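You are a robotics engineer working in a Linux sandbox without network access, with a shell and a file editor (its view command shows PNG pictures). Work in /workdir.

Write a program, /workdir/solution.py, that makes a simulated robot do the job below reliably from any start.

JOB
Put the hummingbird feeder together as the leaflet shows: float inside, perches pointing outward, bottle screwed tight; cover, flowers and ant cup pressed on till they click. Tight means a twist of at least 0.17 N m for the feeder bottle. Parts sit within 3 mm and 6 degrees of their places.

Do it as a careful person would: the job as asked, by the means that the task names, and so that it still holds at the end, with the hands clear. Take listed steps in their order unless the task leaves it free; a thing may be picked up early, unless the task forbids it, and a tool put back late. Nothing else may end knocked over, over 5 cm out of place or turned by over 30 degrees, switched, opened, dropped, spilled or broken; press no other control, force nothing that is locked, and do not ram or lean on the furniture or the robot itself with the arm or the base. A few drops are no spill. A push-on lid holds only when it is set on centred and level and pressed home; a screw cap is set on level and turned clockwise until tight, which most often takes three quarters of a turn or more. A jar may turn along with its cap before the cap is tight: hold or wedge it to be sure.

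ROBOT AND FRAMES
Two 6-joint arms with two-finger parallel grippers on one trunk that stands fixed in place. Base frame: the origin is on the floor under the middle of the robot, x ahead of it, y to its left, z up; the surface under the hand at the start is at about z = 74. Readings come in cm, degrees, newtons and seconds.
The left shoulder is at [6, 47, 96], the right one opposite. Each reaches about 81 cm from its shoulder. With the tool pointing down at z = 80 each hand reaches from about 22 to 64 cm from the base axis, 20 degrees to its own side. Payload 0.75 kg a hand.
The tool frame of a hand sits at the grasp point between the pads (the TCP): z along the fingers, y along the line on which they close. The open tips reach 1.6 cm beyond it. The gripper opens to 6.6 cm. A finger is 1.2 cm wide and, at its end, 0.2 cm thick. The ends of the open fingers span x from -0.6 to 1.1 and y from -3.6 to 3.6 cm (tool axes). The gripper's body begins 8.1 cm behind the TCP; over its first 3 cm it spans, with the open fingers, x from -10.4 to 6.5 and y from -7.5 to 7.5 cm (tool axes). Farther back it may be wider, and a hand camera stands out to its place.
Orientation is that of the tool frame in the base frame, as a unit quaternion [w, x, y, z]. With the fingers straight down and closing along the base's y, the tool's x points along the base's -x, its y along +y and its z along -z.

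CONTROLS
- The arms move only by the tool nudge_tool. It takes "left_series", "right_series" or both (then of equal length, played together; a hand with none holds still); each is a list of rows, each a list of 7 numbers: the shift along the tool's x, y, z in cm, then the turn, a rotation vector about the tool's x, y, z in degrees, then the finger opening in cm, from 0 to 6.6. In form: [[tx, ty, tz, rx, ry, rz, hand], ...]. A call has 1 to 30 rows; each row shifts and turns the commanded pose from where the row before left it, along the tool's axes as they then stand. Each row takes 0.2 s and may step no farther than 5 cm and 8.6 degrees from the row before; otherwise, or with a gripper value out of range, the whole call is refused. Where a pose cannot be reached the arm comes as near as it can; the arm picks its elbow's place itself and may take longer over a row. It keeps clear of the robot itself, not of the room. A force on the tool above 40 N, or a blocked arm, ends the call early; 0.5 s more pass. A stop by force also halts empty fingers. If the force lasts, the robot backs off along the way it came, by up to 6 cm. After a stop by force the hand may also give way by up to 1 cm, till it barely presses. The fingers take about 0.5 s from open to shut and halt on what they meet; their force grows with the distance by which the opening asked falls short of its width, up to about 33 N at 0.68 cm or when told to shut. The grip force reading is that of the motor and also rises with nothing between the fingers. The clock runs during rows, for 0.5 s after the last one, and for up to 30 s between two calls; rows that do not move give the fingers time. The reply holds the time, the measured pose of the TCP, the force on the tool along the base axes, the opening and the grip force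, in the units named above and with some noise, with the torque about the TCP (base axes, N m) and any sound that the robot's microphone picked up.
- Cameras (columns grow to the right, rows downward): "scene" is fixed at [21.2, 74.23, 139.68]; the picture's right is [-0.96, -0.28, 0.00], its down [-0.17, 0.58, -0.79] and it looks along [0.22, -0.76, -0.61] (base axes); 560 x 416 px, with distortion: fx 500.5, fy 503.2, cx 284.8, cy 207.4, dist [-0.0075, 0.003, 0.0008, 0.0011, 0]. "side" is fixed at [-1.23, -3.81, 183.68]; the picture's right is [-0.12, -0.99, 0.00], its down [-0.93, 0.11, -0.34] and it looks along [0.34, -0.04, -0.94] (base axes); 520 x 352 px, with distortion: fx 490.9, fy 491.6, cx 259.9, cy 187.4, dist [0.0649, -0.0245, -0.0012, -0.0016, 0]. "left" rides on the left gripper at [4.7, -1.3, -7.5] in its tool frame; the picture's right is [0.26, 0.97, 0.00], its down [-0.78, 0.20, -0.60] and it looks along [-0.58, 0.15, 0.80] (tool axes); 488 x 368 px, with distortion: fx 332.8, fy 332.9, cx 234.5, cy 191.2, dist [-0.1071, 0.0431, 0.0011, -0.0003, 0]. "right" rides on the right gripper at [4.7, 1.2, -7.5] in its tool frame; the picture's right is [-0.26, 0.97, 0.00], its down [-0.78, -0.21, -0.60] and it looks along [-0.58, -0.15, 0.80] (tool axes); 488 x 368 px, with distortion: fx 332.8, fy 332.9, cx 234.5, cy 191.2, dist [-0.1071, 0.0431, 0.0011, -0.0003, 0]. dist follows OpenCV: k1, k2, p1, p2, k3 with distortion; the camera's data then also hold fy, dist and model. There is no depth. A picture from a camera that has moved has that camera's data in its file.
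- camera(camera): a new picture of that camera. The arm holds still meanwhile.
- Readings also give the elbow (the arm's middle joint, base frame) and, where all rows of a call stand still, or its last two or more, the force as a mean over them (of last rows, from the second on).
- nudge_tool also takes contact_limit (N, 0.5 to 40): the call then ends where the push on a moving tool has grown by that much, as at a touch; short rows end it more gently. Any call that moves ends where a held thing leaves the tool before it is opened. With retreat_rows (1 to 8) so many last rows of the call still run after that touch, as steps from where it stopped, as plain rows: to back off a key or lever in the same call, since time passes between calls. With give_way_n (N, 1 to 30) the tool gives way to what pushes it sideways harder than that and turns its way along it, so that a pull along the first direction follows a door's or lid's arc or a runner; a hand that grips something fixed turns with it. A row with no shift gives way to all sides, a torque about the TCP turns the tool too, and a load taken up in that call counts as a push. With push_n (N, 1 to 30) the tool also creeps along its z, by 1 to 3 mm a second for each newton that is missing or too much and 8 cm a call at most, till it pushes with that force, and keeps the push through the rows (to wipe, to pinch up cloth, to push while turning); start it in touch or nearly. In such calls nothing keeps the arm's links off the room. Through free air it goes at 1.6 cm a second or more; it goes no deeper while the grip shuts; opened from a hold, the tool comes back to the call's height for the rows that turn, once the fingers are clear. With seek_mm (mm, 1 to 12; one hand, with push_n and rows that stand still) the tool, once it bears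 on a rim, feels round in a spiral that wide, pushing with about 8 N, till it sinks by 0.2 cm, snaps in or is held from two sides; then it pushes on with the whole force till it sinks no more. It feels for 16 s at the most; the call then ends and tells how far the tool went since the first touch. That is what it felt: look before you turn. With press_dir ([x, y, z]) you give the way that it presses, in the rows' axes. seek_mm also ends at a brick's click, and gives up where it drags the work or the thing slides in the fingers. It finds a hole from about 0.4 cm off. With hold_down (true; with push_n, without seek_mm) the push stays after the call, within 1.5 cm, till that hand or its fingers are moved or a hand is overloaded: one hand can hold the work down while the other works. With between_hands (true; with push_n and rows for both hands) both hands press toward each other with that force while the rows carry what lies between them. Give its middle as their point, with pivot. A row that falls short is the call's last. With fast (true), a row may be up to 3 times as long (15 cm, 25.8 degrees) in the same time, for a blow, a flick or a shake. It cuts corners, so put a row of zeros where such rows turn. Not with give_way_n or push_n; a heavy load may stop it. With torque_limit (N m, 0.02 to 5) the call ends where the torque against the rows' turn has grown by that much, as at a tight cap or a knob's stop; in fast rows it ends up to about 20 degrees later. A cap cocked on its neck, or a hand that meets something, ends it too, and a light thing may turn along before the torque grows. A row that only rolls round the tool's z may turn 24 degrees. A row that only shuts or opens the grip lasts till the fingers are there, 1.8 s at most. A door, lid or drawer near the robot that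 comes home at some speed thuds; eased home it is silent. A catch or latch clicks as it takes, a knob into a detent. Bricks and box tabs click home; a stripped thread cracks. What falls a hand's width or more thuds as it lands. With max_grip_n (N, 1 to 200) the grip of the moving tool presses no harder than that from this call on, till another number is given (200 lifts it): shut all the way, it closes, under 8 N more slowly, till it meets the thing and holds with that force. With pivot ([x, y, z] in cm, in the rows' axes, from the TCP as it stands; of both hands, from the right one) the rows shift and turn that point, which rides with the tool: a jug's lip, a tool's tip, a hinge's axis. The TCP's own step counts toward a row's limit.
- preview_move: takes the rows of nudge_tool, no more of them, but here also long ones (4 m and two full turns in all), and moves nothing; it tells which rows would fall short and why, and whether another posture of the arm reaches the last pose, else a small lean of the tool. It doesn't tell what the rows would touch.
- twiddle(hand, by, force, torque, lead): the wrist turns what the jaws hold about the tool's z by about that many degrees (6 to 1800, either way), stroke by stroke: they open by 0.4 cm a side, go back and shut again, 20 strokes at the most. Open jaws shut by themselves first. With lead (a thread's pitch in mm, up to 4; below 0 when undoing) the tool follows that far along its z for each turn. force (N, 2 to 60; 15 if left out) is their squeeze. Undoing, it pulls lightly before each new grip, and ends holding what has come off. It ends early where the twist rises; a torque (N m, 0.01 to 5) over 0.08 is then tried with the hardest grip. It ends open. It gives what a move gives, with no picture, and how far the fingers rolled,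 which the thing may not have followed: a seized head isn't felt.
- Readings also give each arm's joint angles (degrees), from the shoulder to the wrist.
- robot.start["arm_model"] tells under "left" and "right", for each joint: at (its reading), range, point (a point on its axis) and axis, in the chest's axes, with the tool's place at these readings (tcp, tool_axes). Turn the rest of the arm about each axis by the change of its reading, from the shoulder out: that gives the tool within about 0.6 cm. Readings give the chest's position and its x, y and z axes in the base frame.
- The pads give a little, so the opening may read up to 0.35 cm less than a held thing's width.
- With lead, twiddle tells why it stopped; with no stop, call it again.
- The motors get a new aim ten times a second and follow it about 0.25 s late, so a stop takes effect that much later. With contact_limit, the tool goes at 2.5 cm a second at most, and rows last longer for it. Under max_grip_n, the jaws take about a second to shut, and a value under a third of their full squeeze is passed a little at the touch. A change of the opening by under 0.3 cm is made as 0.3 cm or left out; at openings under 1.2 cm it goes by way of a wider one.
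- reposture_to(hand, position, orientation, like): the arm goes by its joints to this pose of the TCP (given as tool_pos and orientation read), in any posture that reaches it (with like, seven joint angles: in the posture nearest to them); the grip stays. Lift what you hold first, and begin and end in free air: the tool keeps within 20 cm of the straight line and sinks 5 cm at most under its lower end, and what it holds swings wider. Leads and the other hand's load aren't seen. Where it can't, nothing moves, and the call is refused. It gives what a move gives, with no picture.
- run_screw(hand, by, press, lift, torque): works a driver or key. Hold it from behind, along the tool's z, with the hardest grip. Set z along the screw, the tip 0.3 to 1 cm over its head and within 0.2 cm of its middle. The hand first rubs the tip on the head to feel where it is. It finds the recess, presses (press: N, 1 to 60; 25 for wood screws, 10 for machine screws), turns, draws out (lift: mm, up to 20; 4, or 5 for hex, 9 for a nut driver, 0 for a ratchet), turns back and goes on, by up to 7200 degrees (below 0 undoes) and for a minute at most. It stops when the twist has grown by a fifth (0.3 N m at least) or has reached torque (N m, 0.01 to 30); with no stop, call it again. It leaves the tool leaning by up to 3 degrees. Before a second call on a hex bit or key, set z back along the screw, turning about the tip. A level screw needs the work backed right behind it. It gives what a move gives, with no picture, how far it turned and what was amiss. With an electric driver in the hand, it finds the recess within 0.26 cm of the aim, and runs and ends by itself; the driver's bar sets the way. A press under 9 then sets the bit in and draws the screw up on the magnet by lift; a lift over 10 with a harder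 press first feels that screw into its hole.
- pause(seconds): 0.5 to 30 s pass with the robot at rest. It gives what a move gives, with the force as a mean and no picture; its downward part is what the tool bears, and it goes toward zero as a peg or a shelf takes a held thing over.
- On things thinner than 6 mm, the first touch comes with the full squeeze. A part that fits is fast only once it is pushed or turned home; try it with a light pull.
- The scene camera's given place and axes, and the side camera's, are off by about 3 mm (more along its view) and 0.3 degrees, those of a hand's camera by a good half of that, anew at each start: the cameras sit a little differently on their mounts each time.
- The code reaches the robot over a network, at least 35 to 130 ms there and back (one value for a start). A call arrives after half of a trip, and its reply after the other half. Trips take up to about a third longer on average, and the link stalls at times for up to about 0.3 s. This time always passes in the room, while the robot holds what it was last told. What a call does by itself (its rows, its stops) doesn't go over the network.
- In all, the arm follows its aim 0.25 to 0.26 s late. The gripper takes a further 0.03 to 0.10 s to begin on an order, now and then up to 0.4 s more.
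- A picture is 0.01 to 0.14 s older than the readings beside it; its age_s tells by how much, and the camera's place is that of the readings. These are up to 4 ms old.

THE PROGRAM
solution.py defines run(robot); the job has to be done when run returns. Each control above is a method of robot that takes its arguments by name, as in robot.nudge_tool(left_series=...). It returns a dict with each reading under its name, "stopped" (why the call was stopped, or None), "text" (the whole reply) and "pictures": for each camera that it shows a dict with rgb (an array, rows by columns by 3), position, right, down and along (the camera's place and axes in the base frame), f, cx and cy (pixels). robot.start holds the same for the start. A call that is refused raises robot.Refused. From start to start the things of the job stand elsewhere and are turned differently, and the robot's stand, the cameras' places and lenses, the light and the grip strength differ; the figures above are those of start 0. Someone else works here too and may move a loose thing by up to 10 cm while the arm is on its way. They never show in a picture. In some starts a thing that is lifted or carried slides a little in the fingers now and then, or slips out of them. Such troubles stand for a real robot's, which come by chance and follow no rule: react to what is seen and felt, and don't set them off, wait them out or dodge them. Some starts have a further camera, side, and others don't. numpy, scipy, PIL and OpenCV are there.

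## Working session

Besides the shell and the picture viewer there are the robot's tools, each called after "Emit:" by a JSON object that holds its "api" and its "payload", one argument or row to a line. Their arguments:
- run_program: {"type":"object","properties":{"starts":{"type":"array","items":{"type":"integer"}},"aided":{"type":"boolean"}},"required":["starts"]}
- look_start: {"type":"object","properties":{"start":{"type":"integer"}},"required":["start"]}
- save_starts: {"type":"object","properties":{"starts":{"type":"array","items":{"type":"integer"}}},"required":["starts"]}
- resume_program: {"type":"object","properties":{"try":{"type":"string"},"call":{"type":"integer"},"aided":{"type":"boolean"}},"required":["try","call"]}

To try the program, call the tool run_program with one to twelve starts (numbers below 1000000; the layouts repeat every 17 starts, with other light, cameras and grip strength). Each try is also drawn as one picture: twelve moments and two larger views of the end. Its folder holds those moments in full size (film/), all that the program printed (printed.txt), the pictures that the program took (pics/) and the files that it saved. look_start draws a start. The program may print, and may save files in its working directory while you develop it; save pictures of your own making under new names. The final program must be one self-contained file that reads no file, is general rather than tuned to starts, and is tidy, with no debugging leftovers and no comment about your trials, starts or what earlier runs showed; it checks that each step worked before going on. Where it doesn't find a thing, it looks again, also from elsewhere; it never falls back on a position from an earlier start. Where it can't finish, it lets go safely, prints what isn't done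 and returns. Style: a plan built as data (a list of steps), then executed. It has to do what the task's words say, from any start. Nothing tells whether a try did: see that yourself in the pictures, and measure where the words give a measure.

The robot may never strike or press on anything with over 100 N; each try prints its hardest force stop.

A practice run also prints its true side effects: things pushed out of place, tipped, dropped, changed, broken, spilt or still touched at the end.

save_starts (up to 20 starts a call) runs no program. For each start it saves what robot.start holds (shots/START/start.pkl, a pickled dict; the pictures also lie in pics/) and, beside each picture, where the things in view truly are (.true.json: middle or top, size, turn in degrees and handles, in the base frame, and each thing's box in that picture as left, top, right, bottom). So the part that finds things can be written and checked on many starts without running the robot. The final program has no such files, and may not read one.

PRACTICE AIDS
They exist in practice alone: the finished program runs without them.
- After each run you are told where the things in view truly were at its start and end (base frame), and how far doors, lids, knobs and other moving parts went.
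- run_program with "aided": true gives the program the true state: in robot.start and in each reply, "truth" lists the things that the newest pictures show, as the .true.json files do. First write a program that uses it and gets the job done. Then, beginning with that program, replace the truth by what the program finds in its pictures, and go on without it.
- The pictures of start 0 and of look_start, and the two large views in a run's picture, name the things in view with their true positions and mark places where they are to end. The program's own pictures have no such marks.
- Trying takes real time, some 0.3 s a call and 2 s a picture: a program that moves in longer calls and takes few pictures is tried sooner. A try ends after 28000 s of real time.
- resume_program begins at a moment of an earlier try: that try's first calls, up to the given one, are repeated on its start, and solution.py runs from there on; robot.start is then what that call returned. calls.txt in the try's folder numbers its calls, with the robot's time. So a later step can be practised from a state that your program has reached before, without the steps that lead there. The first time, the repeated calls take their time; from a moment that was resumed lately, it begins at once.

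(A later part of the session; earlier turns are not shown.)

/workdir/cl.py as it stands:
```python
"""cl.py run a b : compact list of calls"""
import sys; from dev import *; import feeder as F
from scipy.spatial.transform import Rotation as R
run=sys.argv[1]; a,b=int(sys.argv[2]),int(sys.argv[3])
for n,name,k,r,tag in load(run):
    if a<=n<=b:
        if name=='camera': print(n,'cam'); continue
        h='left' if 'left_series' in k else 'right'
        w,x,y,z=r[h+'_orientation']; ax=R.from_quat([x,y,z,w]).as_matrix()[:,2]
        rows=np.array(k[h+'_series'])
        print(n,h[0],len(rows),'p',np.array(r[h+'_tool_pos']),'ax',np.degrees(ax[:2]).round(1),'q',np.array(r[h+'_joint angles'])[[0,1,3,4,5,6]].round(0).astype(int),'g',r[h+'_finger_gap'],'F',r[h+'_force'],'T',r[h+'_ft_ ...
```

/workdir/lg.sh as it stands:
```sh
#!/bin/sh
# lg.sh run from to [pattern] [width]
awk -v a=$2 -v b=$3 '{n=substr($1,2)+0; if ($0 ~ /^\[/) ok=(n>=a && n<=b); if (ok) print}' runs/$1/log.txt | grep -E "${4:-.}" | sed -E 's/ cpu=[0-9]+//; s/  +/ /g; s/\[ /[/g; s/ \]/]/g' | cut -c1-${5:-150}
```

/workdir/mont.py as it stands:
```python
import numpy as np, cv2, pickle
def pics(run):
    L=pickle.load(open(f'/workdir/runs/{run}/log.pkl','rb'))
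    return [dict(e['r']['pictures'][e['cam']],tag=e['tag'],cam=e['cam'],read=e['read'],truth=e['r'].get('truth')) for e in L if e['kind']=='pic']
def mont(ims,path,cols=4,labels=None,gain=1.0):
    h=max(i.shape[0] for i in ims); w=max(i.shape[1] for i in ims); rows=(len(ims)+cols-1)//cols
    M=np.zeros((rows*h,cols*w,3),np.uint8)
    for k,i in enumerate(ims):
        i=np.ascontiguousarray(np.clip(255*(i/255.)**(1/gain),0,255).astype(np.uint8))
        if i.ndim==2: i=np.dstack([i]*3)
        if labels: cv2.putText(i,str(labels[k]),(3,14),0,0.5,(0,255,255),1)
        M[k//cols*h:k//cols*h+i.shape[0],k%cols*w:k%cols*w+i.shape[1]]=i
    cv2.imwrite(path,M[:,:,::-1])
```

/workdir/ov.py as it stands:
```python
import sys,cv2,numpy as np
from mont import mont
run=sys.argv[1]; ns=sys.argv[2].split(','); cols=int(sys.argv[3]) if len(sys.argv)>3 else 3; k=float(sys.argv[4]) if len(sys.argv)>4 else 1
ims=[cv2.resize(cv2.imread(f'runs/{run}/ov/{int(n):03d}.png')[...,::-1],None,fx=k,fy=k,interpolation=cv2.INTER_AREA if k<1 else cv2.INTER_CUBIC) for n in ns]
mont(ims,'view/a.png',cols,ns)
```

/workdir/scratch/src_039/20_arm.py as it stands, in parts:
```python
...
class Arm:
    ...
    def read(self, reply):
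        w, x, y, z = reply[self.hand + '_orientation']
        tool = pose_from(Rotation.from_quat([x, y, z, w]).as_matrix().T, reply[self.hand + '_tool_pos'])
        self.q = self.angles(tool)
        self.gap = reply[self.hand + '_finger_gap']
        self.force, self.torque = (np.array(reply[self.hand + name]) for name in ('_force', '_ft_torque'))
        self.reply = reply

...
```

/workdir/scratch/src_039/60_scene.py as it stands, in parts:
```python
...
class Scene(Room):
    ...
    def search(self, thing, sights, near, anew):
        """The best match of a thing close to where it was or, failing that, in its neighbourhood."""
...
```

```bash
cd /workdir && ./lg.sh 039_start164 141 275 "STEP|MOVE|PRINT|SINK|locate|measure|sits|send|grip" 700; python cl.py 039_start164 255 272 | cut -c1-330
```

```text
[141 t=210] locate feeder 0.942282099376494 [0. -0.27 0.04 -0.02 -0.05 0.16] score 0.94 share 0.91 pts 374 ERR [-0.5 0.2 0.] tilt 0/0
[141 t=210] locate feeder 0.9434269575576755 [0. 0. 0.01 -0. 0.03 0.03] score 0.94 share 0.91 pts 374 ERR [-0.5 0.2 0.1] tilt 0/0
[141 t=210] locate feeder 0.9422465521632261 [-0. -0. -0. 0. -0.01 -0.] score 0.94 share 0.91 pts 373 ERR [-0.5 0.2 0.] tilt 0/0
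[141 t=210] STEP 3 stand the feeder where the flowers reach it
[141 t=210] MOVE better_site -4.8 feeder left w 3.9 tilts 0 0 from [38.82 1.87 76.56] up [0. -0. 1.] to [35.2 2.6 74.] 
[141 t=210] STEP 4 press flower 1 on
[141 t=210] MOVE next_move 0.1 flower right w 2.48 tilts 0 0 from [23.77 3.49 75.23] up [0. -0. 1.] to [35.73 -1.13 76.22] 
[144 t=237] locate flower 0.9918159357628166 [0.02 0.29 -0. -0.17 -0.06 -0.68] score 0.99 share 1.00 pts 100 ERR [-0.3 0.4 0.] tilt 0/0
[147 t=239] locate flower 0.9825149953611937 [0.02 -0. 0.05 0.01 -0.41 -0.13] score 0.98 share 0.99 pts 209 ERR [-0.3 0.4 0.1] tilt 1/0
[150 t=243] grip right 2.23 [0.8 3.3 -0.3] 32.6
[152 t=244] measure_held flower 0.74/70 [0.01 0.16 0.13 -0.52 0.43 0.91] ERR [-0.3 0.3 0.] tilt 0/6
[154 t=249] measure_held flower 0.73/68 [0.04 0.01 0.1 -0.35 -0.21 0.45] ERR [-0.5 0.1 -0.1] tilt 0/6
[154 t=249] locate feeder 0.9291168479712633 [0.05 -0.07 0.05 0.12 0.23 -0.05] score 0.93 share 0.89 pts 311 ERR [-0.4 0.1 0.1] tilt 0/0
[157 t=251] measure_held flower 0.81/74 [0.01 -0.05 0.02 -0.33 -0.27 0.17] ERR [-0.5 0.1 0.] tilt 0/7
[157 t=251] locate feeder 0.9152827806448527 [-0.01 0.02 0.01 0.03 0.07 -0.03] score 0.92 share 0.86 pts 326 ERR [-0.4 0.1 0.1] tilt 0/0
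[163 t=258] SINK 0.80 snapped 0 -0.18,-0.10,0.97/-2,-3,0 -0.14,-0.13,0.81/-3,-4,3 -0.02,0.05,0.79/-3,-3,7 -0.00,0.09,0.80/-3,-4,6 0.02,0.08,0.79/-1,-1,3
[174 t=268] SINK 0.81 snapped 0 -0.03,-0.07,0.97/-2,-3,1 0.03,0.02,0.81/-2,-2,2 0.09,0.15,0.82/-2,-4,5 0.10,0.15,0.81/-1,-1,8 0.10,0.15,0.81/-3,-4,5
[184 t=277] SINK 0.82 snapped 0 -0.07,-0.18,0.84/1,1,4 -0.07,-0.18,0.83/3,2,5 -0.06,-0.17,0.82/0,1,7 -0.06,-0.18,0.82/3,4,5
[193 t=284] SINK 0.81 snapped 0 0.14,0.00,0.81/0,0,4 0.14,0.01,0.81/1,-0,6 0.09,-0.02,0.81/1,-0,3
[202 t=292] SINK 0.77 snapped 0 0.15,0.21,0.80/0,-0,7 0.12,0.17,0.80/-1,-1,4 0.12,0.12,0.77/-2,-2,4 0.14,0.16,0.77/-1,0,7
[213 t=303] SINK 0.82 snapped 0 0.02,-0.01,1.24/-1,-1,1 0.04,-0.01,1.15/-1,-1,1 0.01,-0.02,0.98/-1,-1,1 -0.03,-0.09,0.82/-3,-5,3 -0.03,-0.08,0.82/-3,-5,4 -0.07,-0.13,0.83/-3,-3,-0
[224 t=312] SINK 0.77 snapped 0 0.00,0.09,0.88/1,0,1 -0.01,0.08,0.78/0,0,4 -0.01,0.08,0.78/-0,0,6 0.01,0.09,0.77/-1,2,11 -0.00,0.09,0.78/-1,-1,4
[246 t=333] SINK -0.18 snapped 0 0.05,-0.02,0.92/-2,-3,1 0.06,0.04,0.74/0,-0,1 -0.04,-0.04,0.32/-3,-4,0 0.04,0.07,0.07/-1,0,7 0.04,0.07,0.06/0,0,7 0.04,0.08,0.05/-1,-1,8 0.04,0.07,0.01/-2,-2,9 0.02,0.05,-0.04/-0,-1,13 0.04,0.03,-0.07/-0,-1,17 0.04,0.03,-0.08/1,0,20 0.04,0.04,-0.08/-0,-1,20 0.04,0.04,-0.09/-1,-2,20 0.05,-0.00,-0.16/-2,-3,24 0.06,-0.00,-0.18/0,1,30 0.06,-0.00,-0.18/0,-0,30 0.10,-0.04,-0.03/-3,-4,6
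[249 t=335] measure_held flower 0.73/61 [0.03 0.02 0.12 -0.36 -0.5 -0.09] ERR [-0.4 0. -0.1] tilt 3/6
[249 t=335] locate feeder 0.9810851136935945 [0.11 -0.06 0.02 -0.11 -0.1 0.23] score 0.98 share 0.97 pts 238 ERR [-0.4 0.1 0.1] tilt 0/0
[252 t=338] measure_held flower 0.86/75 [-0.02 -0.04 0.01 -0.69 -0.11 -0.] ERR [-0.4 0. -0.] tilt 1/5
[252 t=338] locate feeder 0.9012671683938946 [-0.05 0.01 -0.03 0.12 0.08 0.08] score 0.90 share 0.82 pts 315 ERR [-0.5 0.1 0.1] tilt 0/0
[268 t=354] send right 2 {} gap 2.12 F [-1.0, -0.8, 6.7] T [0.01, 0.07, -0.02] {'heard': 'pop'}
[268 t=354] SINK -0.05 snapped 1 -0.00,-0.06,1.09/1,1,1 -0.02,-0.09,0.90/0,-2,1 -0.11,-0.01,0.62/-0,-1,1 -0.07,-0.00,0.41/-0,-0,1 -0.05,0.06,0.27/1,0,2 -0.02,0.07,0.15/0,1,2 -0.03,0.06,0.10/-2,-2,4 -0.01,0.13,0.09/-1,-1,6 -0.01,0.13,0.06/-1,-1,7 -0.03,0.12,-0.01/-0,0,10 -0.03,0.10,-0.02/-1,-2,12 -0.05,0.10,-0.03/0,0,13 -0.05,0.11,-0.04/-1,0,15 -0.05,0.11,-0.05/-1,-1,18 -0.03,0.11,0.01/-1,-1,7
[271 t=358] STEP 5 press flower 2 on
[271 t=358] MOVE next_move 0.2 flower left w 2.48 tilts 0 0 from [37.44 19.13 75.23] up [-0. 0. 1.] to [35.93 4.84 76.29] 
[274 t=370] locate flower 0.969494459833795 [-0. 0.05 -0.13 0.25 0.6 1.18] score 0.97 share 0.97 pts 92 ERR [-0.5 0.4 -0.1] tilt 1/0
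255 r 2 p [36.27 -0.34 79.78] ax [ 3.1 -0.4] q [58 51 59 -3 68 32] g 2.12 F [0.2, -1.9, 1.4] T [0.01, 0.05, -0.01]  
256 r 2 p [36.17 -0.26 79.5 ] ax [ 3.1 -0.4] q [58 51 59 -3 68 32] g 2.12 F [-0.3, -0.8, 1.1] T [-0.03, 0.03, 0.0]  
257 r 2 p [36.21 -0.25 79.29] ax [ 3.2 -0.4] q [58 52 59 -3 68 32] g 2.12 F [-0.1, -0.3, 0.6] T [-0.03, 0.03, -0.02]  
258 r 2 p [36.22 -0.19 79.15] ax [ 3.1 -0.3] q [58 52 59 -3 67 32] g 2.12 F [0.6, 0.2, 2.4] T [0.0, 0.07, -0.01]  
259 r 2 p [36.24 -0.18 79.03] ax [ 3.2 -0.1] q [58 52 60 -3 67 32] g 2.12 F [0.3, 0.9, 2.0] T [-0.05, 0.07, -0.01]  
260 r 2 p [36.23 -0.19 78.99] ax [ 3.3 -0.3] q [58 52 60 -3 67 32] g 2.12 F [-1.9, -1.9, 4.1] T [0.03, 0.04, -0.01]  
261 r 2 p [36.25 -0.13 78.98] ax [ 3.3 -0. ] q [58 52 60 -3 67 32] g 2.12 F [-0.6, -0.9, 5.5] T [-0.06, 0.11, 0.0]  
262 r 2 p [36.25 -0.13 78.95] ax [ 3.3 -0. ] q [58 52 60 -3 67 32] g 2.12 F [-1.1, -1.0, 7.3] T [-0.06, 0.05, 0.02]  
263 r 2 p [36.23 -0.14 78.88] ax [ 3.3 -0. ] q [58 52 60 -3 67 32] g 2.12 F [-0.3, 0.2, 10.5] T [-0.06, 0.11, 0.0]  
264 r 2 p [36.23 -0.15 78.86] ax [ 3.2 -0.1] q [58 52 60 -3 67 31] g 2.12 F [-1.0, -1.9, 12.3] T [0.09, 0.02, 0.04]  
265 r 2 p [36.22 -0.15 78.85] ax [ 3.1 -0.2] q [58 52 60 -3 67 31] g 2.12 F [0.2, 0.4, 13.0] T [-0.07, 0.11, 0.0]  
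266 r 2 p [36.22 -0.15 78.84] ax [ 3.1 -0.1] q [58 52 60 -3 67 31] g 2.12 F [-0.6, 0.3, 14.9] T [-0.01, 0.04, -0.02]  
267 r 2 p [36.22 -0.15 78.83] ax [ 3.  -0.2] q [58 52 59 -3 67 31] g 2.12 F [-0.7, -1.4, 17.6] T [-0.06, 0.03, -0.03] snap 
268 r 2 p [36.25 -0.16 78.88] ax [ 2.8 -0.1] q [58 52 59 -3 67 31] g 2.12 F [-1.0, -0.8, 6.7] T [0.01, 0.07, -0.02] pop 
269 r 1 p [36.23 -0.04 78.86] ax [3.1 0.1] q [58 52 59 -3 67 31] g 3.83 F [0.5, 1.3, 5.5] T [-0.12, 0.02, -0.06]  
270 r 2 p [36.24 -0.14 80.24] ax [ 2.9 -0.3] q [58 51 58 -3 69 31] g 3.83 F [1.2, 0.8, -1.8] T [0.02, 0.01, 0.0]  
271 r 4 p [36.29 -0.27 83.77] ax [ 3.1 -0.2] q [58 48 58 -3 73 31] g 3.83 F [1.1, 0.1, -1.4] T [0.08, -0.02, -0.01]  
272 r 25 p [ 30.42 -55.87 102.23] ax [-0.1 -4.6] q [-16 -19 117  -4  81 -17] g 3.83 F [2.3, -0.5, 0.1] T [0.0, -0.05, -0.02]  
```

```bash
cd /workdir && python ov.py 039_start162 88,90,92,97,99,101 3; ls runs/039_start162/ov | tr '\n' ' '
```

```text
004.png 006.png 008.png 010.png 012.png 014.png 016.png 018.png 022.png 024.png 026.png 028.png 030.png 032.png 034.png 036.png 038.png 040.png 042.png 045.png 047.png 049.png 051.png 053.png 056.png 058.png 060.png 062.png 064.png 066.png 068.png 070.png 073.png 075.png 078.png 081.png 085.png 090.png 092.png 094.png 097.png 099.png 101.png 103.png 105.png 107.png 109.png 111.png 115.png 117.png 119.png 121.png 123.png 125.png 127.png 129.png 133.png 135.png 137.png 139.png 141.png 143.png 145.png 147.png 149.png 152.png [ WARN:0@0.007] global loadsave.cpp:275 findDecoder imread_('runs/039_start162/ov/088.png'): can't open/read file: check file path/integrity
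Traceback (most recent call last):
  File "/workdir/ov.py", line 4, in <module>
    ims=[cv2.resize(cv2.imread(f'runs/{run}/ov/{int(n):03d}.png')[...,::-1],None,fx=k,fy=k,interpolation=cv2.INTER_AREA if k<1 else cv2.INTER_CUBIC) for n in ns]
                    ~~~~~~~~~~~~~~~~~~~~~~~~~~~~~~~~~~~~~~~~~~~~~^^^^^^^^^^
TypeError: 'NoneType' object is not subscriptable
```

```bash
cd /workdir && python ov.py 039_start162 90,92,97,99,101,103 3; python cl.py 039_start164 228 252 | cut -c1-200
```

```text
228 r 1 p [36.25  0.26 80.4 ] ax [ 3.6 -0.9] q [59 52 57 -4 70 32] g 2.2 F [0.1, -0.9, 1.1] T [0.04, 0.0, 0.02]  
229 r 1 p [36.15  0.02 80.35] ax [ 3.3 -1.5] q [59 52 57 -4 71 32] g 2.2 F [-0.4, -1.9, -0.2] T [0.02, -0.06, -0.01]  
230 r 1 p [36.31  0.2  80.36] ax [ 3.8 -1.1] q [59 52 57 -4 70 32] g 2.2 F [-0.1, -0.5, 0.1] T [0.01, 0.03, -0.02]  
231 r 2 p [36.29  0.15 79.95] ax [ 3.6 -1.2] q [59 52 57 -4 70 32] g 2.2 F [-2.0, -3.2, 0.9] T [0.06, 0.0, 0.01]  
232 r 2 p [36.29  0.2  79.77] ax [ 3.7 -1.1] q [59 52 57 -4 70 32] g 2.2 F [0.1, -0.5, 0.8] T [-0.05, 0.03, 0.0]  
233 r 2 p [36.2   0.14 79.34] ax [ 3.4 -1.5] q [59 53 57 -4 70 32] g 2.2 F [-2.9, -3.6, 0.2] T [0.03, 0.02, 0.0]  
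234 r 2 p [36.25  0.24 79.11] ax [ 3.8 -1.1] q [59 53 57 -4 69 33] g 2.2 F [-0.6, 0.0, 7.2] T [0.08, 0.13, -0.03]  
235 r 2 p [36.25  0.24 79.1 ] ax [ 3.8 -1.1] q [59 53 57 -4 69 33] g 2.2 F [0.5, 0.2, 7.0] T [0.02, 0.16, 0.0]  
236 r 2 p [36.25  0.25 79.08] ax [ 3.8 -1. ] q [59 53 57 -4 69 33] g 2.2 F [-0.9, -1.2, 8.4] T [-0.01, 0.18, -0.05]  
237 r 2 p [36.25  0.24 79.05] ax [ 3.8 -1.1] q [59 53 57 -4 69 33] g 2.2 F [-1.7, -1.6, 8.8] T [0.14, 0.03, 0.01]  
238 r 2 p [36.24  0.22 78.99] ax [ 3.7 -1.1] q [59 53 57 -4 69 33] g 2.2 F [-0.2, -1.1, 13.1] T [0.12, 0.1, 0.01]  
239 r 2 p [36.26  0.2  78.96] ax [ 3.7 -1.1] q [59 53 57 -4 69 32] g 2.2 F [-0.3, -1.3, 16.9] T [0.11, 0.11, 0.0]  
240 r 2 p [36.26  0.2  78.95] ax [ 3.6 -1.1] q [59 53 57 -4 69 32] g 2.2 F [0.9, 0.0, 19.5] T [0.03, 0.18, -0.01]  
241 r 2 p [36.26  0.21 78.95] ax [ 3.6 -1.1] q [59 53 57 -4 69 32] g 2.2 F [-0.3, -0.7, 20.1] T [0.01, 0.2, 0.03]  
242 r 2 p [36.26  0.2  78.94] ax [ 3.5 -1. ] q [59 53 57 -4 69 32] g 2.2 F [-0.6, -1.8, 19.6] T [0.04, 0.19, 0.0]  
243 r 2 p [36.28  0.17 78.87] ax [ 3.5 -1.3] q [59 53 57 -4 69 32] g 2.15 F [-1.9, -2.6, 24.5] T [0.11, 0.15, 0.0]  
244 r 2 p [36.29  0.17 78.85] ax [ 3.5 -1.3] q [59 53 57 -4 69 32] g 2.15 F [0.4, 0.7, 29.5] T [-0.06, 0.28, 0.02]  
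245 r 2 p [36.29  0.17 78.85] ax [ 3.5 -1.3] q [59 53 57 -4 69 32] g 2.15 F [0.1, -0.3, 29.9] T [-0.01, 0.29, -0.01]  
246 r 2 p [36.34  0.14 78.99] ax [ 3.4 -1.4] q [58 53 56 -4 70 32] g 2.12 F [-2.9, -4.1, 5.5] T [0.05, 0.06, 0.0]  
247 r 3 p [36.4  -0.01 81.72] ax [ 3.6 -1.4] q [58 51 56 -4 73 33] g 2.12 F [-0.4, 1.2, -1.7] T [0.03, -0.04, -0.01]  
248 r 1 p [36.85  0.26 84.42] ax [6.3 0.3] q [59 48 57 -6 72 32] g 2.12 F [1.7, 4.5, -0.5] T [-0.05, 0.11, -0.03]  
249 cam
250 r 2 p [36.29 -0.25 81.95] ax [ 3.7 -1.1] q [58 50 58 -4 72 32] g 2.12 F [0.3, 0.4, 1.0] T [-0.04, -0.05, 0.01]  
251 r 2 p [36.12 -0.31 80.42] ax [ 3. -1.] q [58 51 59 -3 70 32] g 2.12 F [0.1, 0.6, 1.5] T [-0.07, 0.01, 0.0]  
252 cam
```

View /workdir/view/a.png

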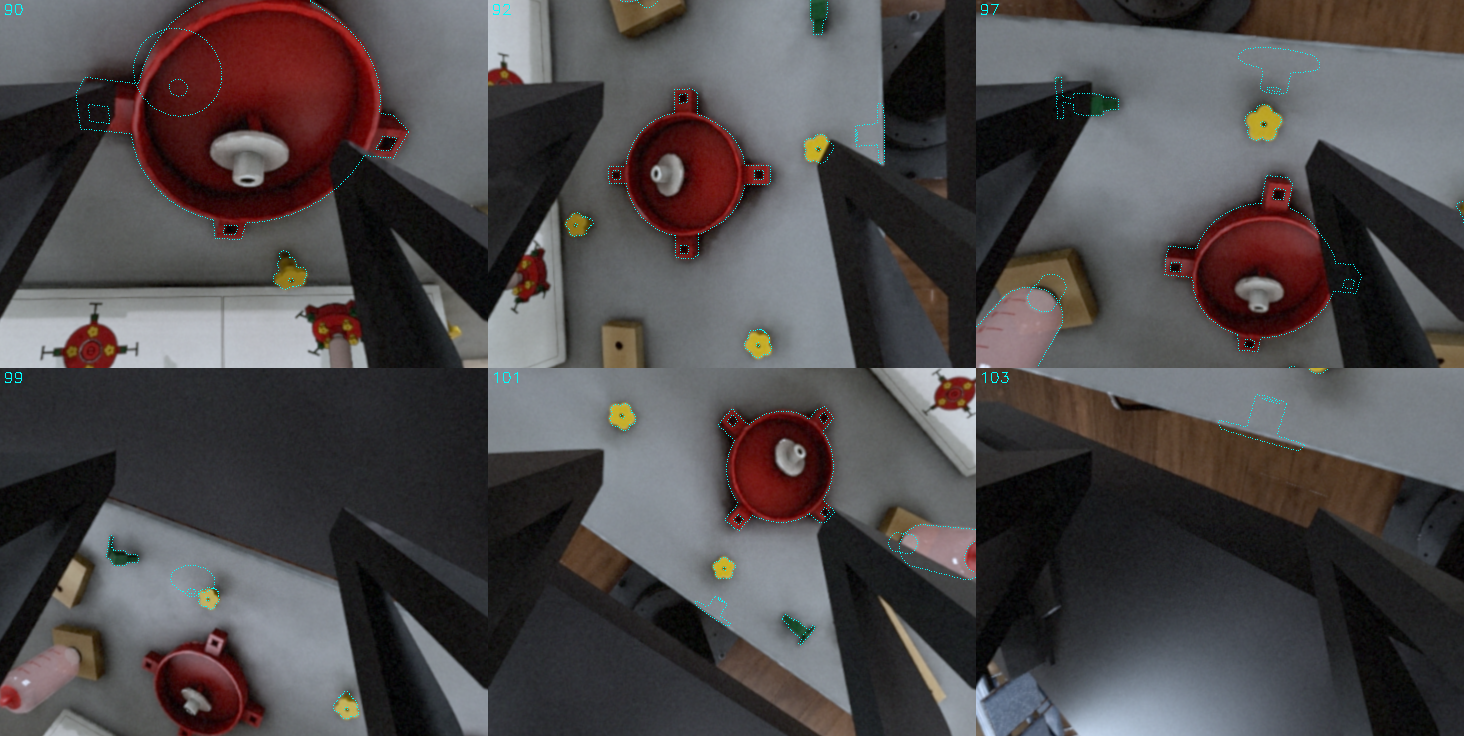

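```bash
cd /workdir && cat > m1.py <<'E'
import glob,re,collections
import numpy as np
rows=[]
for f in sorted(glob.glob('runs/03[3-9]_start*/log.txt')+glob.glob('runs/04*_start*/log.txt')):
    L=open(f).read().split('\n'); gap=None; last=None; first=None; n=0
    for l in L:
        m=re.search(r'\] grip (\w+) ([\d.]+)',l)
        if m: gap=float(m.group(2)); first=None; n=0
        m=re.search(r'measure_held (\w+) ([\d.]+)/(\d+).*tilt (\d+)/([\d.]+)',l)
        if m:
            last=(m.group(1),float(m.group(2)),int(m.group(4)),float(m.group(5)))
            if first is None: first=last
        elif 'measure_held' in l: last=None
        m=re.search(r'SINK (-?[\d.]+) snapped (\d)',l)
        if m and last and last[0]=='flower':
            n+=1; h=float(m.group(1))
            if h<0.5:
                F=max(float(x.split(',')[-1]) for x in l.split('snapped')[1].split()[1:])
                rows.append((f[5:17],gap,first[1:],last[1:],n,h,int(m.group(2)),F))
print(len(rows))
c=collections.defaultdict(list)
for r in rows: c[int(r[3][2])].append(r)
for k in sorted(c): print(k,len(c[k]),'snapped',sum(r[6] for r in c[k]),'F %.1f'%np.mean([r[7] for r in c[k]]),'share %.2f'%np.mean([r[3][0] for r in c[k]]),'believed %.1f'%np.mean([r[3][1] for r in c[k]]),'pecks %.1f'%np.mean([r[4] for r in c[k]]),'gap %.2f'%np.mean([r[1] for r in c[k]]))
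for r in rows:
    if not r[6] or r[3][2]>=4: print(r)
E
python m1.py; cat src/10_parts.py
```

```text
275
0 52 snapped 51 F 17.4 share 0.87 believed 0.2 pecks 1.3 gap 2.31
1 168 snapped 167 F 16.6 share 0.84 believed 0.4 pecks 1.3 gap 2.31
2 41 snapped 41 F 16.7 share 0.79 believed 0.5 pecks 2.4 gap 2.31
3 8 snapped 8 F 16.6 share 0.83 believed 0.2 pecks 2.6 gap 2.32
4 2 snapped 2 F 16.0 share 0.78 believed 1.0 pecks 2.5 gap 2.31
5 2 snapped 2 F 15.0 share 0.85 believed 0.5 pecks 5.0 gap 2.26
6 1 snapped 1 F 15.0 share 0.97 believed 0.0 pecks 11.0 gap 2.31
7 1 snapped 0 F 30.0 share 0.81 believed 0.0 pecks 8.0 gap 2.23
('035_start121', 2.33, (0.76, 2, 2.0), (0.75, 1, 4.0), 4, -0.08, 1, 15.0)
('035_start124', 2.31, (0.88, 1, 1.0), (0.97, 0, 6.0), 11, 0.35, 1, 15.0)
('037_start145', 2.29, (0.71, 3, 2.0), (0.81, 1, 4.0), 1, -0.09, 1, 17.0)
('038_start153', 2.3, (0.83, 2, 5.0), (0.85, 0, 5.0), 1, -0.07, 1, 12.0)
('038_start161', 2.17, (0.88, 1, 1.0), (0.72, 0, 1.0), 1, -0.09, 0, 28.0)
('039_start164', 2.23, (0.74, 0, 6.0), (0.81, 0, 7.0), 8, -0.18, 0, 30.0)
('039_start164', 2.23, (0.74, 0, 6.0), (0.86, 1, 5.0), 9, -0.05, 1, 18.0)
('039_start173', 2.3, (0.9, 0, 1.0), (0.81, 5, 0.0), 1, 0.01, 0, 27.0)
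# ---------------------------------------------------------------- the parts

@dataclass(eq=False)
class Grip:
    """A place to pinch a part: the fingers close through `centre` along one of the `axes`.

    Their tips reach `depth` past it, from any side in steps of `step` degrees.
    A grip that is not `firm` serves to carry a part, but not to push it into its seat.
    """
    centre: tuple
    axes: list
    width: float
    depth: float
    cost: float = 0.0
    step: float = 7.5
    firm: bool = True

    @property
    def gap(self):
        return min(self.width + (1.3 if self.firm else 0.9), OPEN)


@dataclass(eq=False)
class Kind:
    """What a kind of thing looks like, how it can lie and how it can be held.

    `rests` are the turns in which it lies on a table, the usual one first; `topples` pairs further
    turns in which it may be let go with those in which it then comes to rest.
    `clarity` is less than 1 for a thing that is seen through, so that its outline shows only in part.
    """
    name: str
    colour: str
    solids: list
    count: int = 1
    symmetry: int = 0
    patches: dict = field(default_factory=dict)
    rests: list = field(default_factory=lambda: [np.eye(4)])
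    topples: list = field(default_factory=list)
    grips: list = field(default_factory=list)
    bulk: list = None
    clarity: float = 1.0

    def __post_init__(self):
        self.looks = Shape(self.solids)
        self.bulk = Shape(self.bulk or self.solids)
        steady = [rest for rest in self.rests if apply(rest, self.bulk.points)[:, 2].max() < 8]
        self.drops = [(rest, rest) for rest in steady] + self.topples


ANY_WAY = list(about_z(24)[:12, :3, 1])
LUGS = around(box((5.7, 8.4), (-0.89, 0.89), (0, 1.8)), 4)

BASE = Kind(
    'base', 'red', [lathe((5.96, 0), (5.99, 2.6), sides=64)] + LUGS, symmetry=4,
    patches={'dark': around(box((7.07, 7.94), (-0.435, 0.435), [1.8]), 4)},
    bulk=[lathe((5.9, 0), (5.9, 0.3)), lathe((0.2, 0), (0.2, 2.6))] + LUGS
    + around(box((5.6, 5.98), (-1.15, 1.15), (0, 2.6)), 16))

FLOAT_ASLANT = turn(Y, 132.8)
FLOAT = Kind(
    'float', 'white', [lathe((1.9, 0), (2.1, 0.2), (2.1, 0.33)), lathe((0.74, 0.3), (0.74, 1.8))],
    patches={'dark': [lathe((0.4, 1.76), sides=24)]},
    rests=[np.eye(4), FLOAT_ASLANT, turn(Y, 180)],
    topples=[(turn(Y, 35), np.eye(4)), (turn(Y, 60), np.eye(4)), (turn(Y, 110), FLOAT_ASLANT)],
    grips=[Grip((0, 0, 1.3), ANY_WAY, 1.45, 0.55), Grip((0, 0, 0.25), ANY_WAY, 4.2, 0.55, cost=2, firm=False)])

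COVER = Kind(
    'cover', 'red', [lathe((6.2, 0.75), (6.2, 1.07), sides=64), lathe((1.95, 0.7), (1.95, 3.0)),
                     lathe((5.55, 0), (5.55, 0.7), sides=64)], symmetry=4,
    patches={'dark': around(lathe((0.414, 1.07), sides=24) + 4.3 * X, 4)},
    grips=[Grip((0, 0, 2.3), ANY_WAY, 3.9, 0.7)])

FLOWER_DOWN = turn(Y, 68) @ turn(Z, 36)
FLOWER = Kind(
    'flower', 'yellow', [lathe((0.72, 0.92), (0.72, 2.4), sides=16), lathe((0.34, 0), (0.39, 0.1), (0.39, 1), sides=16)]
    + around(lathe((0.58, 2.12), (0.58, 2.47), sides=16) + 0.725 * X, 5), count=4, symmetry=5,
    patches={'dark': [lathe((0.19, 2.5), sides=16)]},
    rests=[np.eye(4), FLOWER_DOWN, turn(Y, 180)],
    topples=[(turn(Y, 30) @ FLOWER_DOWN, FLOWER_DOWN)],
    grips=[Grip((0, 0, 2.3), list(about_z(10)[:5, :3, 0]), 2.48, 0.6),
           Grip((0, 0, 2.3), list(about_z(10)[:5, :3, 1]), 2.54, 0.6, cost=0.5),
           Grip((0, 0, 1.35), list(about_z(10)[:5, :3, 1]), 1.42, 0.35, cost=2, firm=False)])

NOSE_DOWN, NOSE_UP, ON_SIDE = turn(Y, 37.8), turn(Y, -90), turn(Y, -17) @ turn(X, [90, -90])
PERCH = Kind(
    'perch', 'green', [bevelled((-0.68, 0.68), (-0.68, 0.68), (-0.8, 0.8), 0.07),
                       bevelled((-0.39, 0.39), (-0.39, 0.39), (-2.3, 0), 0.05),
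                       apply(shift(0.32 * Z) @ turn(Y, 90), lathe((0.205, 0), (0.205, 3.31), sides=12)),
                       apply(shift([3.31, 0, 0.32]) @ turn(X, 90), lathe((0.21, -1.5), (0.21, 1.5), sides=12))],
    count=4, symmetry=1,
    rests=[NOSE_DOWN, turn(X, 180), NOSE_UP, *ON_SIDE],
    topples=[(turn(Y, pitch), NOSE_DOWN) for pitch in (10, -14, 60)] + [(turn(Y, -112), NOSE_UP)],
    grips=[Grip((0, 0, 0), [Y], 1.3, 0.5, step=5),
           Grip((0, 0, 0), [Y], 1.3, 0.1, cost=1, step=10, firm=False),
           Grip((0, 0, -1.65), [X, Y], 0.75, 0.25, cost=2, step=10, firm=False),
           Grip((1.9, 0, 0.32), list(turn(X, np.arange(0, 180, 15))[:, :3, 1]), 0.4, 0.4, cost=3.5, step=15, firm=False)])

BOTTLE = Kind(
    'bottle', 'pink', [lathe((1.15, 2.1), (2.28, 3.34), (2.58, 3.95), (2.58, 10.8), (2.25, 11.34), (1.47, 11.7))],
    patches={'red': [lathe((1.57, 11.58), (1.57, 11.68)), lathe((0.48, 11.7), (0.48, 12.68), sides=16)],
             'white': [lathe((1.24, 0), (1.24, 2.1))]},
    bulk=[lathe((1.4, 2.25), (2.6, 3.6), (2.6, 11.2), (1.55, 11.8)), lathe((1.27, 0), (1.27, 2.3)),
          lathe((0.46, 11.7), (0.46, 12.7))],
    rests=[np.eye(4), turn(Y, 90)], clarity=0.7,
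    grips=[Grip((0, 0, height), ANY_WAY, 5.2, 0.9) for height in (7.0, 8.5, 10.0)])

CUP = Kind(
    'ant cup', 'red', [lathe((2.3, 0), (2.3, 1.86))],
    bulk=[lathe((2.3, 0), (2.3, 1.86)), lathe((0.9, 0), (0.9, 2.4), (0.6, 3.2), (0.1, 3.7))],
    rests=[np.eye(4), turn(Y, 141), turn(Y, 90)],
    topples=[(turn(Y, 45), np.eye(4))],
    grips=[Grip((0, 0, 1.1), ANY_WAY, 4.6, 0.6)])


def covered_base(seat):
    """The base with the cover pressed on in this pose, as one kind of thing."""
    def seated(solids):
        return [apply(seat, solid) for solid in solids]

    return Kind('feeder', 'red', BASE.solids + seated(COVER.solids[:2]), symmetry=4,
                patches={'dark': BASE.patches['dark'] + seated(COVER.patches['dark'] + [lathe((1.35, 3.0))])},
                grips=[Grip(apply(seat, np.array(grip.centre))[0], grip.axes, grip.width, grip.depth) for grip in COVER.grips])


PARTS = [BASE, COVER, BOTTLE, CUP, FLOWER, PERCH, FLOAT]

BLOCKS = [Kind('block', 'tan', [box((-length / 2, length / 2), (-width / 2, width / 2), (0, height))], symmetry=2)
          for length, width, height in ((20, 7, 1.8), (16, 4, 1.6), (7, 7, 1.8))]


@dataclass(eq=False)
class Joint:
    """How a kind of part is put on.

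    It may sit in any of the `seats`, which are given on the base or on the cover, in any of `spins` turns;
    it goes `depth` deep and is pressed with `force` newtons at the most.
    """
    kind: Kind
    seats: np.ndarray
    spins: int
    depth: float
    force: float
    clicks: bool = False
    on_cover: bool = False

    def has_entered(self, height):
        return height < max(self.depth - 0.4, 0.6 * self.depth)


FLOAT_ON_PIN = Joint(FLOAT, shift([0.4 * Z]), 24, 2.2, 0)
COVER_ON_BASE = Joint(COVER, shift([2.02 * Z]), 4, 0.65, 32, clicks=True)
FLOWER_IN_COVER = Joint(FLOWER, about_z(4) @ shift([4.3, 0, 0.15]), 20, 0.92, 27, clicks=True, on_cover=True)
PERCH_IN_LUG = Joint(PERCH, about_z(4) @ shift([7.5, 0, 2.57]), 1, 1.52, 10)
BOTTLE_IN_NECK = Joint(BOTTLE, shift([3.95 * Z]), 24, 1.07, 5)
CUP_ON_STUD = Joint(CUP, shift([14.86 * Z]), 24, 1.0, 32, clicks=True)


class Thing:
    """A thing in the room. Its place is kept relative to what holds it: a hand, a part, or nothing."""

    def __init__(self, kind, pose):
        self.kind, self.holder, self.place, self.lost = kind, None, pose, False

    @property
    def pose(self):
        return self.place if self.holder is None else self.holder.pose @ self.place

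    @pose.setter
    def pose(self, pose):
        self.place = pose if self.holder is None else inv(self.holder.pose) @ pose

    @property
    def centre(self):
        return apply(self.pose, self.kind.looks.centre)[0]

    @property
    def lies_oddly(self):
        return self.kind is not BOTTLE and angle_between(self.pose[2, :3], self.kind.rests[0][2, :3]) > 15

    def give_to(self, holder):
        pose, self.holder = self.pose, holder
        self.pose = pose

    def is_on(self, other):
        return self is other or self.holder is other or isinstance(self.holder, Thing) and self.holder.is_on(other)

    def distance(self, points):
        return self.kind.bulk.distance(apply(inv(self.pose), points))


def fixture(name, xs, ys, zs, pose=np.eye(4)):
    return Thing(Kind(name, None, [box(xs, ys, zs)]), pose)
```

```bash
cd /workdir && cat src/20_arm.py state.py; cat dev.py | head -60
```

```text
# ---------------------------------------------------------------- the arms

LINKS = [(Z, (0, 0, 0)), (Y, (6, 0, 30)), (Y, (0, 0, 30)), (Z, (0, 0, 0)), (Y, (0, 0, 0)), (Z, (0, 0, 20))]
JOINT_LOW = np.array([-120, -70, 22, -165, 14, -168])
JOINT_HIGH = np.array([120, 66, 160, 165, 120, 168])
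DOWN = turn(Y, 180)
PAD = np.array([0.28, 0, 1.55])
STIFFNESS = np.array([5, 4.9, 7.5, 5, 7, 5])
JERKY = np.array([0, 0, 0.5, 0.5, 0, 0.5])
CALIBRATION_SPREAD = np.repeat([2.5, 2.5, 0.15, 0.2, 0.05], 3)


def finger(gap, side, z):
    """Cross-section of a finger at this z of the tool."""
    root = np.clip((PAD[2] - z) / 6.05, 0, 1)
    across = gap / 2 + np.array([0.25 * root, 0.25 + 2.45 * root])
    return grid(np.linspace(-0.3 - 0.75 * root, 0.87 + 1.25 * root, 3), side * across, [z])


HAND_BODY = np.vstack([
    grid((-3.5, -1, 1.5), np.linspace(-7.5, 7.5, 7), (-10.8, -8.1)),
    grid((3.8, 6.5), (-2.5, 0, 2.5), (-10, -6.5)),
    grid((-10.4, -8.2, -6), (-2.4, 2.4), (-11, -8.5)),
    grid((-13.5, -10, -6), (-2.4, 2.4), (-16, -11.3)),
    grid((-4, 0, 4), (-4, 4), (-23, -20, -17, -14))])


@cache
def finger_points(gap):
    levels = (*np.linspace(1.6, -2, 11), -2.6, -3.4, -4.5, -6.2)
    return np.vstack([finger(gap, side, z) for side in (-1, 1) for z in levels])


class Arm:
    """One arm with its hand camera.

    Joint angles are always those that the motors read. `error` holds what separates them from the
    truth: six joint offsets, the camera's shift and turn on its mount, and a shift of the shoulder.
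    """

    def __init__(self, robot, hand):
        self.robot, self.hand = robot, hand
        self.side = 1 if hand == 'left' else -1
        self.shoulder = np.array([6, 47 * self.side, 96.0])
        self.mount = pose_from(np.array([[0.256 * self.side, 0.9666, 0], [-0.776, 0.205 * self.side, -0.5965],
                                         [-0.5765, 0.1525 * self.side, 0.8026]]), [4.7, -1.25 * self.side, -7.57])
        lens = robot.start['pictures'][hand]
        self.lens = np.array([[lens['f'], 0, lens['cx']], [0, lens['fy'], lens['cy']], [0, 0, 1]])
        self.picture_size = np.array(lens['rgb'].shape[1::-1])
        self.cast = np.ones(3, np.float32)
        self.error, self.strained, self.tip = np.zeros(15), np.zeros(6), PAD
        self.sounds = Counter()
        self.read(robot.start)
        self.opening = min(self.gap, OPEN)
        self.aim = self.q - np.mean(self.play(self.q), 0)

    # kinematics

    def chain(self, q):
        """The nominal frames of the six joints and of the tool."""
        frames = [shift(self.shoulder)]
        for (axis, link), angle in zip(LINKS, np.moveaxis(q, -1, 0)):
            frames.append(frames[-1] @ turn(axis, angle) @ shift(link))
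        return frames

    def angles(self, pose):
        """The nominal joint angles for a pose of the tool; NaN where it is out of reach."""
        wrist = origin(pose) - 20 * axis_of(pose) - self.shoulder
        upper, bend, span = np.hypot(6, 30), np.arctan2(6, 30), norm(wrist)
        with np.errstate(invalid='ignore'):
            lean = np.arctan2(norm(wrist[..., :2]), wrist[..., 2]) - np.arccos((36 + span ** 2) / (2 * upper * span))
            elbow = np.pi - np.arccos((upper ** 2 + 900 - span ** 2) / (60 * upper))
        arm = np.degrees([np.arctan2(wrist[..., 1], wrist[..., 0]), lean - bend, elbow + bend])
        hand = turn(Y, -np.nan_to_num(arm[1] + arm[2])) @ turn(Z, -arm[0]) @ pose
        rest = np.degrees([np.arctan2(hand[..., 1, 2], hand[..., 0, 2]), np.arccos(np.clip(hand[..., 2, 2], -1, 1)),
                           np.arctan2(hand[..., 2, 1], -hand[..., 2, 0])])
        return np.moveaxis(np.concatenate([arm, rest]), 0, -1)

    def tool(self, q):
        return shift(self.error[12:]) @ self.chain(q + self.error[:6])[-1]

    def solve(self, pose):
        """The readings at which the tool truly has this pose; NaN where it is out of reach."""
        q = self.angles(shift(-self.error[12:]) @ pose) - self.error[:6]
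        return np.where(((q > JOINT_LOW) & (q < JOINT_HIGH)).all(-1)[..., None], q, np.nan)

    @property
    def pose(self):
        return self.tool(self.q)

    @property
    def rest(self):
        """The posture in which the arm is out of the way."""
        return self.solve(shift([30, 55 * self.side, 102]) @ DOWN)

    @property
    def eye(self):
        """The camera's pose in the tool's frame."""
        return self.mount @ shift(self.error[6:9]) @ rot(self.error[9:12])

    def error_effects(self, q, point):
        """How each entry of `error` shifts and turns a point that rides with the camera."""
        frames = self.chain(q + self.error[:6])
        camera = frames[-1] @ self.eye
        hinges = [(frame[:3, :3] @ axis, origin(frame)) for frame, (axis, _) in zip(frames, LINKS)]
        hinges += [(axis, origin(camera)) for axis in camera[:3, :3].T]
        turns = [np.r_[np.radians(np.cross(axis, point - at)), axis] for axis, at in hinges]
        shifts = [np.r_[axis, 0, 0, 0] for axis in (*camera[:3, :3].T, X, Y, Z)]
        return np.array(turns[:6] + shifts[:3] + turns[6:] + shifts[3:]).T

    # motion

    @staticmethod
    def play(q):
        """How far each joint rests from its aim after rising and after falling: sag and friction."""
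        reach = 30.6 * np.sin(np.radians(q[1] + 11.3)) + 30 * np.sin(np.radians(q[1] + q[2])) - 26
        return (np.array([-0.09, 0.25 + 0.01 * reach, 0.0, -0.13, -0.14, -0.1]),
                np.array([0.09, 1.0 + 0.043 * reach, 0.7, 0.13, 0.14, 0.1]))

    def read(self, reply):
        w, x, y, z = reply[self.hand + '_orientation']
        tool = pose_from(Rotation.from_quat([x, y, z, w]).as_matrix().T, reply[self.hand + '_tool_pos'])
        self.q = self.angles(tool)
        self.gap = reply[self.hand + '_finger_gap']
        self.force, self.torque = (np.array(reply[self.hand + name]) for name in ('_force', '_ft_torque'))
        self.reply = reply

    def send(self, rows, **options):
        """Plays rows of six numbers with the present finger opening."""
        series = [[float(value) for value in (*row, self.opening)] for row in rows]
        self.read(self.robot.nudge_tool(**{self.hand + '_series': series}, **options))
        self.aim = np.clip(self.aim, *(self.q + self.strained - self.play(self.q)[::-1]))
        self.sounds.update(str(self.reply.get('heard')).split(', '))
        return self.reply

    def insist(self, rows):
        """Plays rows that have to run to their end."""
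        reply = self.send(rows)
        if reply['stopped'] or any('out of reach' in key for key in reply):
            self.aim = self.q - np.mean(self.play(self.q), 0)
            raise Trouble(f"the {self.hand} arm was stopped: {reply['stopped'] or 'out of reach'}")

    def follow(self, path, stride=4.0):
        """Moves through the postures of a path, aiming past each by the play of the joints."""
        aims, at, heading = [self.aim], self.q, np.zeros(6)
        for q in path:
            moving = np.abs(q - at) > 0.03
            heading, at = np.where(moving, np.sign(q - at), heading), np.where(moving, q, at)
            last, aim = aims[-1], np.where(moving, q - np.where(heading > 0, *self.play(q)), aims[-1])
            if not heading[1]:
                aim[1] = q[1] - np.mean(self.play(q), 0)[1]
            poses = self.chain(np.linspace(last, aim, 9))[-1]
            travel = 8 * twist_to(poses[:-1], poses[1:])
            count = max(norm(travel[:, :3]).max() / stride, norm(travel[:, 3:]).max() / 8, np.abs(aim - last).max() / 9)
            aims += list(np.linspace(last, aim, int(count) + 2)[1:])
        poses = self.chain(np.array(aims))[-1]
        steps = inv(poses[:-1]) @ poses[1:]
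        rows = np.c_[origin(steps), rotvec(steps)]
        self.strained = np.zeros(6)
        for first in range(0, len(rows), 30):
            self.aim = aims[min(first + 30, len(rows))]
            self.insist(rows[first:first + 30])
        self.aim = np.where(heading != 0, self.q - np.where(heading > 0, *self.play(self.q)), self.aim)

    def line(self, goal):
        """Postures along the straight way of the tool to a pose."""
        travel = twist_to(self.pose, goal)
        count = int(max(norm(travel[:3]), norm(travel[3:]) / 4)) + 1
        return self.solve(twisted(self.pose, np.outer(np.arange(1, count + 1) / count, travel)))

    def slide(self, goal):
        path = self.line(goal)
        if np.isnan(path).any():
            raise Trouble(f'the {self.hand} arm cannot reach that far')
        self.follow(path)

    def retreat(self, goal):
        """Slides toward a pose as far as the arm reaches."""
        path = self.line(goal)
        if np.isfinite(path[0, 0]):
            self.follow(path[np.isfinite(path[:, 0]).cumprod() > 0])

    def finely(self, goal, spared=JERKY):
        """A posture for a goal close by that spares the joints which move in jerks."""
        q = self.solve(goal)
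        if np.isnan(q).any():
            raise Trouble(f'the {self.hand} arm cannot reach that far')
        posture = np.where(np.abs(q - self.q) < spared, self.q, q)
        for joints, axes in (([0, 1, 4], [0, 1, 2]), ([0, 4], [0, 1])):
            tip = apply(self.tool(posture), self.tip)[0]
            slopes, miss = self.error_effects(posture, tip)[np.ix_(axes, joints)], (apply(goal, self.tip)[0] - tip)[axes]
            posture[joints] += slopes.T @ np.linalg.solve(slopes @ slopes.T + 0.004 * np.eye(len(axes)), miss)
            if not -0.5 < posture[1] - self.q[1] < 0.05:
                break
            posture[1] = self.q[1]
        return posture

    def miss(self, goal):
        return apply(goal, self.tip)[0] - apply(self.pose, self.tip)[0]

    def settle(self, goal, tolerance):
        """Corrects the place of the tip by the readings: sideways to this tolerance, in height only roughly."""
        for _ in range(5):
            miss = self.miss(goal)
            level = -0.2 < miss[2] < 0.35
            if level and norm(miss[:2]) < tolerance:
                return
            self.follow([self.finely(shift(-miss[2] * level * Z) @ goal, 2.5 * JERKY)])

    def aim_at(self, aim):
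        poses = self.chain(np.linspace(self.aim, aim, 3))[-1]
        steps = inv(poses[:-1]) @ poses[1:]
        self.insist(np.c_[origin(steps), rotvec(steps)])
        self.aim = aim

    def yielding(self, force, torque):
        """How far the soft joints give under this force and torque at the tip."""
        slopes = self.error_effects(self.q, apply(self.pose, self.tip)[0])[:, :6]
        return np.r_[force * np.degrees(0.01), torque] @ slopes / STIFFNESS

    def lean(self, goal, force):
        """Aims at a pose close by in such a way that the tool presses down with this light force if it is held there.

        Only the loaded joints are aimed further; a plain aim beyond the pose would tilt the wrist.
        """
        q = self.finely(goal)
        rising, falling = self.play(q)
        resting = np.clip(q - self.aim + self.strained, rising, falling)
        play = np.where(np.abs(q - self.q) < 0.03, resting, np.where(q > self.q, rising, falling))
        play[1] = rising[1]
        self.strained = self.yielding(-force * Z, np.zeros(3))
        self.aim_at(q - play + self.strained)

    def press(self, force, steps=1):
        """Steps toward a straight push of this force: the arm gives way to all else that it feels, except a twist."""
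        for _ in range(steps):
            lever = (origin(self.pose) - apply(self.pose, self.tip)[0]) / 100
            change = 0.7 * self.yielding(self.force - force * Z, (self.torque + np.cross(lever, self.force)) * [1, 1, 0])
            self.aim_at(self.aim + change)
            self.strained = self.aim - self.q + np.mean(self.play(self.q), 0)

    def grip(self, opening):
        self.opening = float(np.clip(opening, 0, OPEN))
        self.send(np.zeros((1, 6)))
"""pickling the workshop for resume"""
import pickle, numpy as np
def table(F): return {('k',i):k for i,k in enumerate(F.PARTS+F.BLOCKS)}
def save(F,S,path,extra=None):
    T={id(k):n for n,k in table(F).items()}; rb=S.arms[0].robot
    class P(pickle.Pickler):
        def persistent_id(s,o): return 'robot' if o is rb else T.get(id(o))
    P(open(path,'wb')).dump((S.__dict__,extra))
def restore(F,cls,robot,path):
    T=table(F)
    class U(pickle.Unpickler):
        def persistent_load(s,n): return robot if n=='robot' else T[n]
    S=cls.__new__(cls); d,extra=U(open(path,'rb')).load(); S.__dict__.update(d)
    for a in S.arms: a.__dict__.setdefault('sounds',F.Counter())
    S.__dict__.setdefault('shunned',[]); S.__dict__.setdefault('venture',None)
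    return S,extra
"""development helpers: logging proxy, truth"""
import pickle, time, sys, os, json, numpy as np
import cv2; cv2.setNumThreads(1)
np.set_printoptions(precision=2,suppress=True,linewidth=200)
class Proxy:
    def __init__(s,robot):
        s.robot=robot; s.start=robot.start; s.Refused=robot.Refused; s.n=0; s.log=[]; s.truth=robot.start.get('truth'); s.clock=robot.start.get('clock',0); s.tag=''
        s.f=open('calls.pkl','wb'); s.t=open('log.txt','w'); s.last=robot.start
    def note(s,*a):
        print(f'[{s.n} t={s.clock:.0f} cpu={time.process_time():.0f}]',*a,file=s.t,flush=True)
    def __getattr__(s,name):
        f=getattr(s.robot,name)
        def call(**k):
            r=f(**k); s.n+=1; s.clock=r.get('clock',s.clock)
            if 'truth' in r and r['truth'] and name=='camera': s.truth=r['truth']
            if 'left_tool_pos' in r: s.last=r
            q={a:b for a,b in r.items() if a!='pictures'}
            q['pictures']={c:{a:b for a,b in p.items() if a!='rgb'} for c,p in r.get('pictures',{}).items()}
            pickle.dump((s.n,name,k,q,s.tag),s.f); s.f.flush(); return r
        return call
def load(run):
    out=[]; f=open(f'/workdir/runs/{run}/calls.pkl','rb')
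    while True:
        try: out.append(pickle.load(f))
        except EOFError: return out
NAMES={'feeder base':'base','feeder float':'float','feeder cover':'cover','feeder flower':'flower','feeder perch':'perch','feeder bottle':'bottle','ant cup':'ant cup'}
def truth_pose(F,t):
    kind={k.name:k for k in F.PARTS}[NAMES[t['name']]]
    R=F.turn(F.Z,t['yaw'])@F.turn(F.Y,t['tilt']); c={'perch':[1.4,0,-.85],'bottle':[0,0,6.35],'ant cup':[0,0,1.9]}.get(kind.name,kind.looks.centre)
    return kind,F.shift(t['centre'])@R@F.shift(-np.array(c,float))
```

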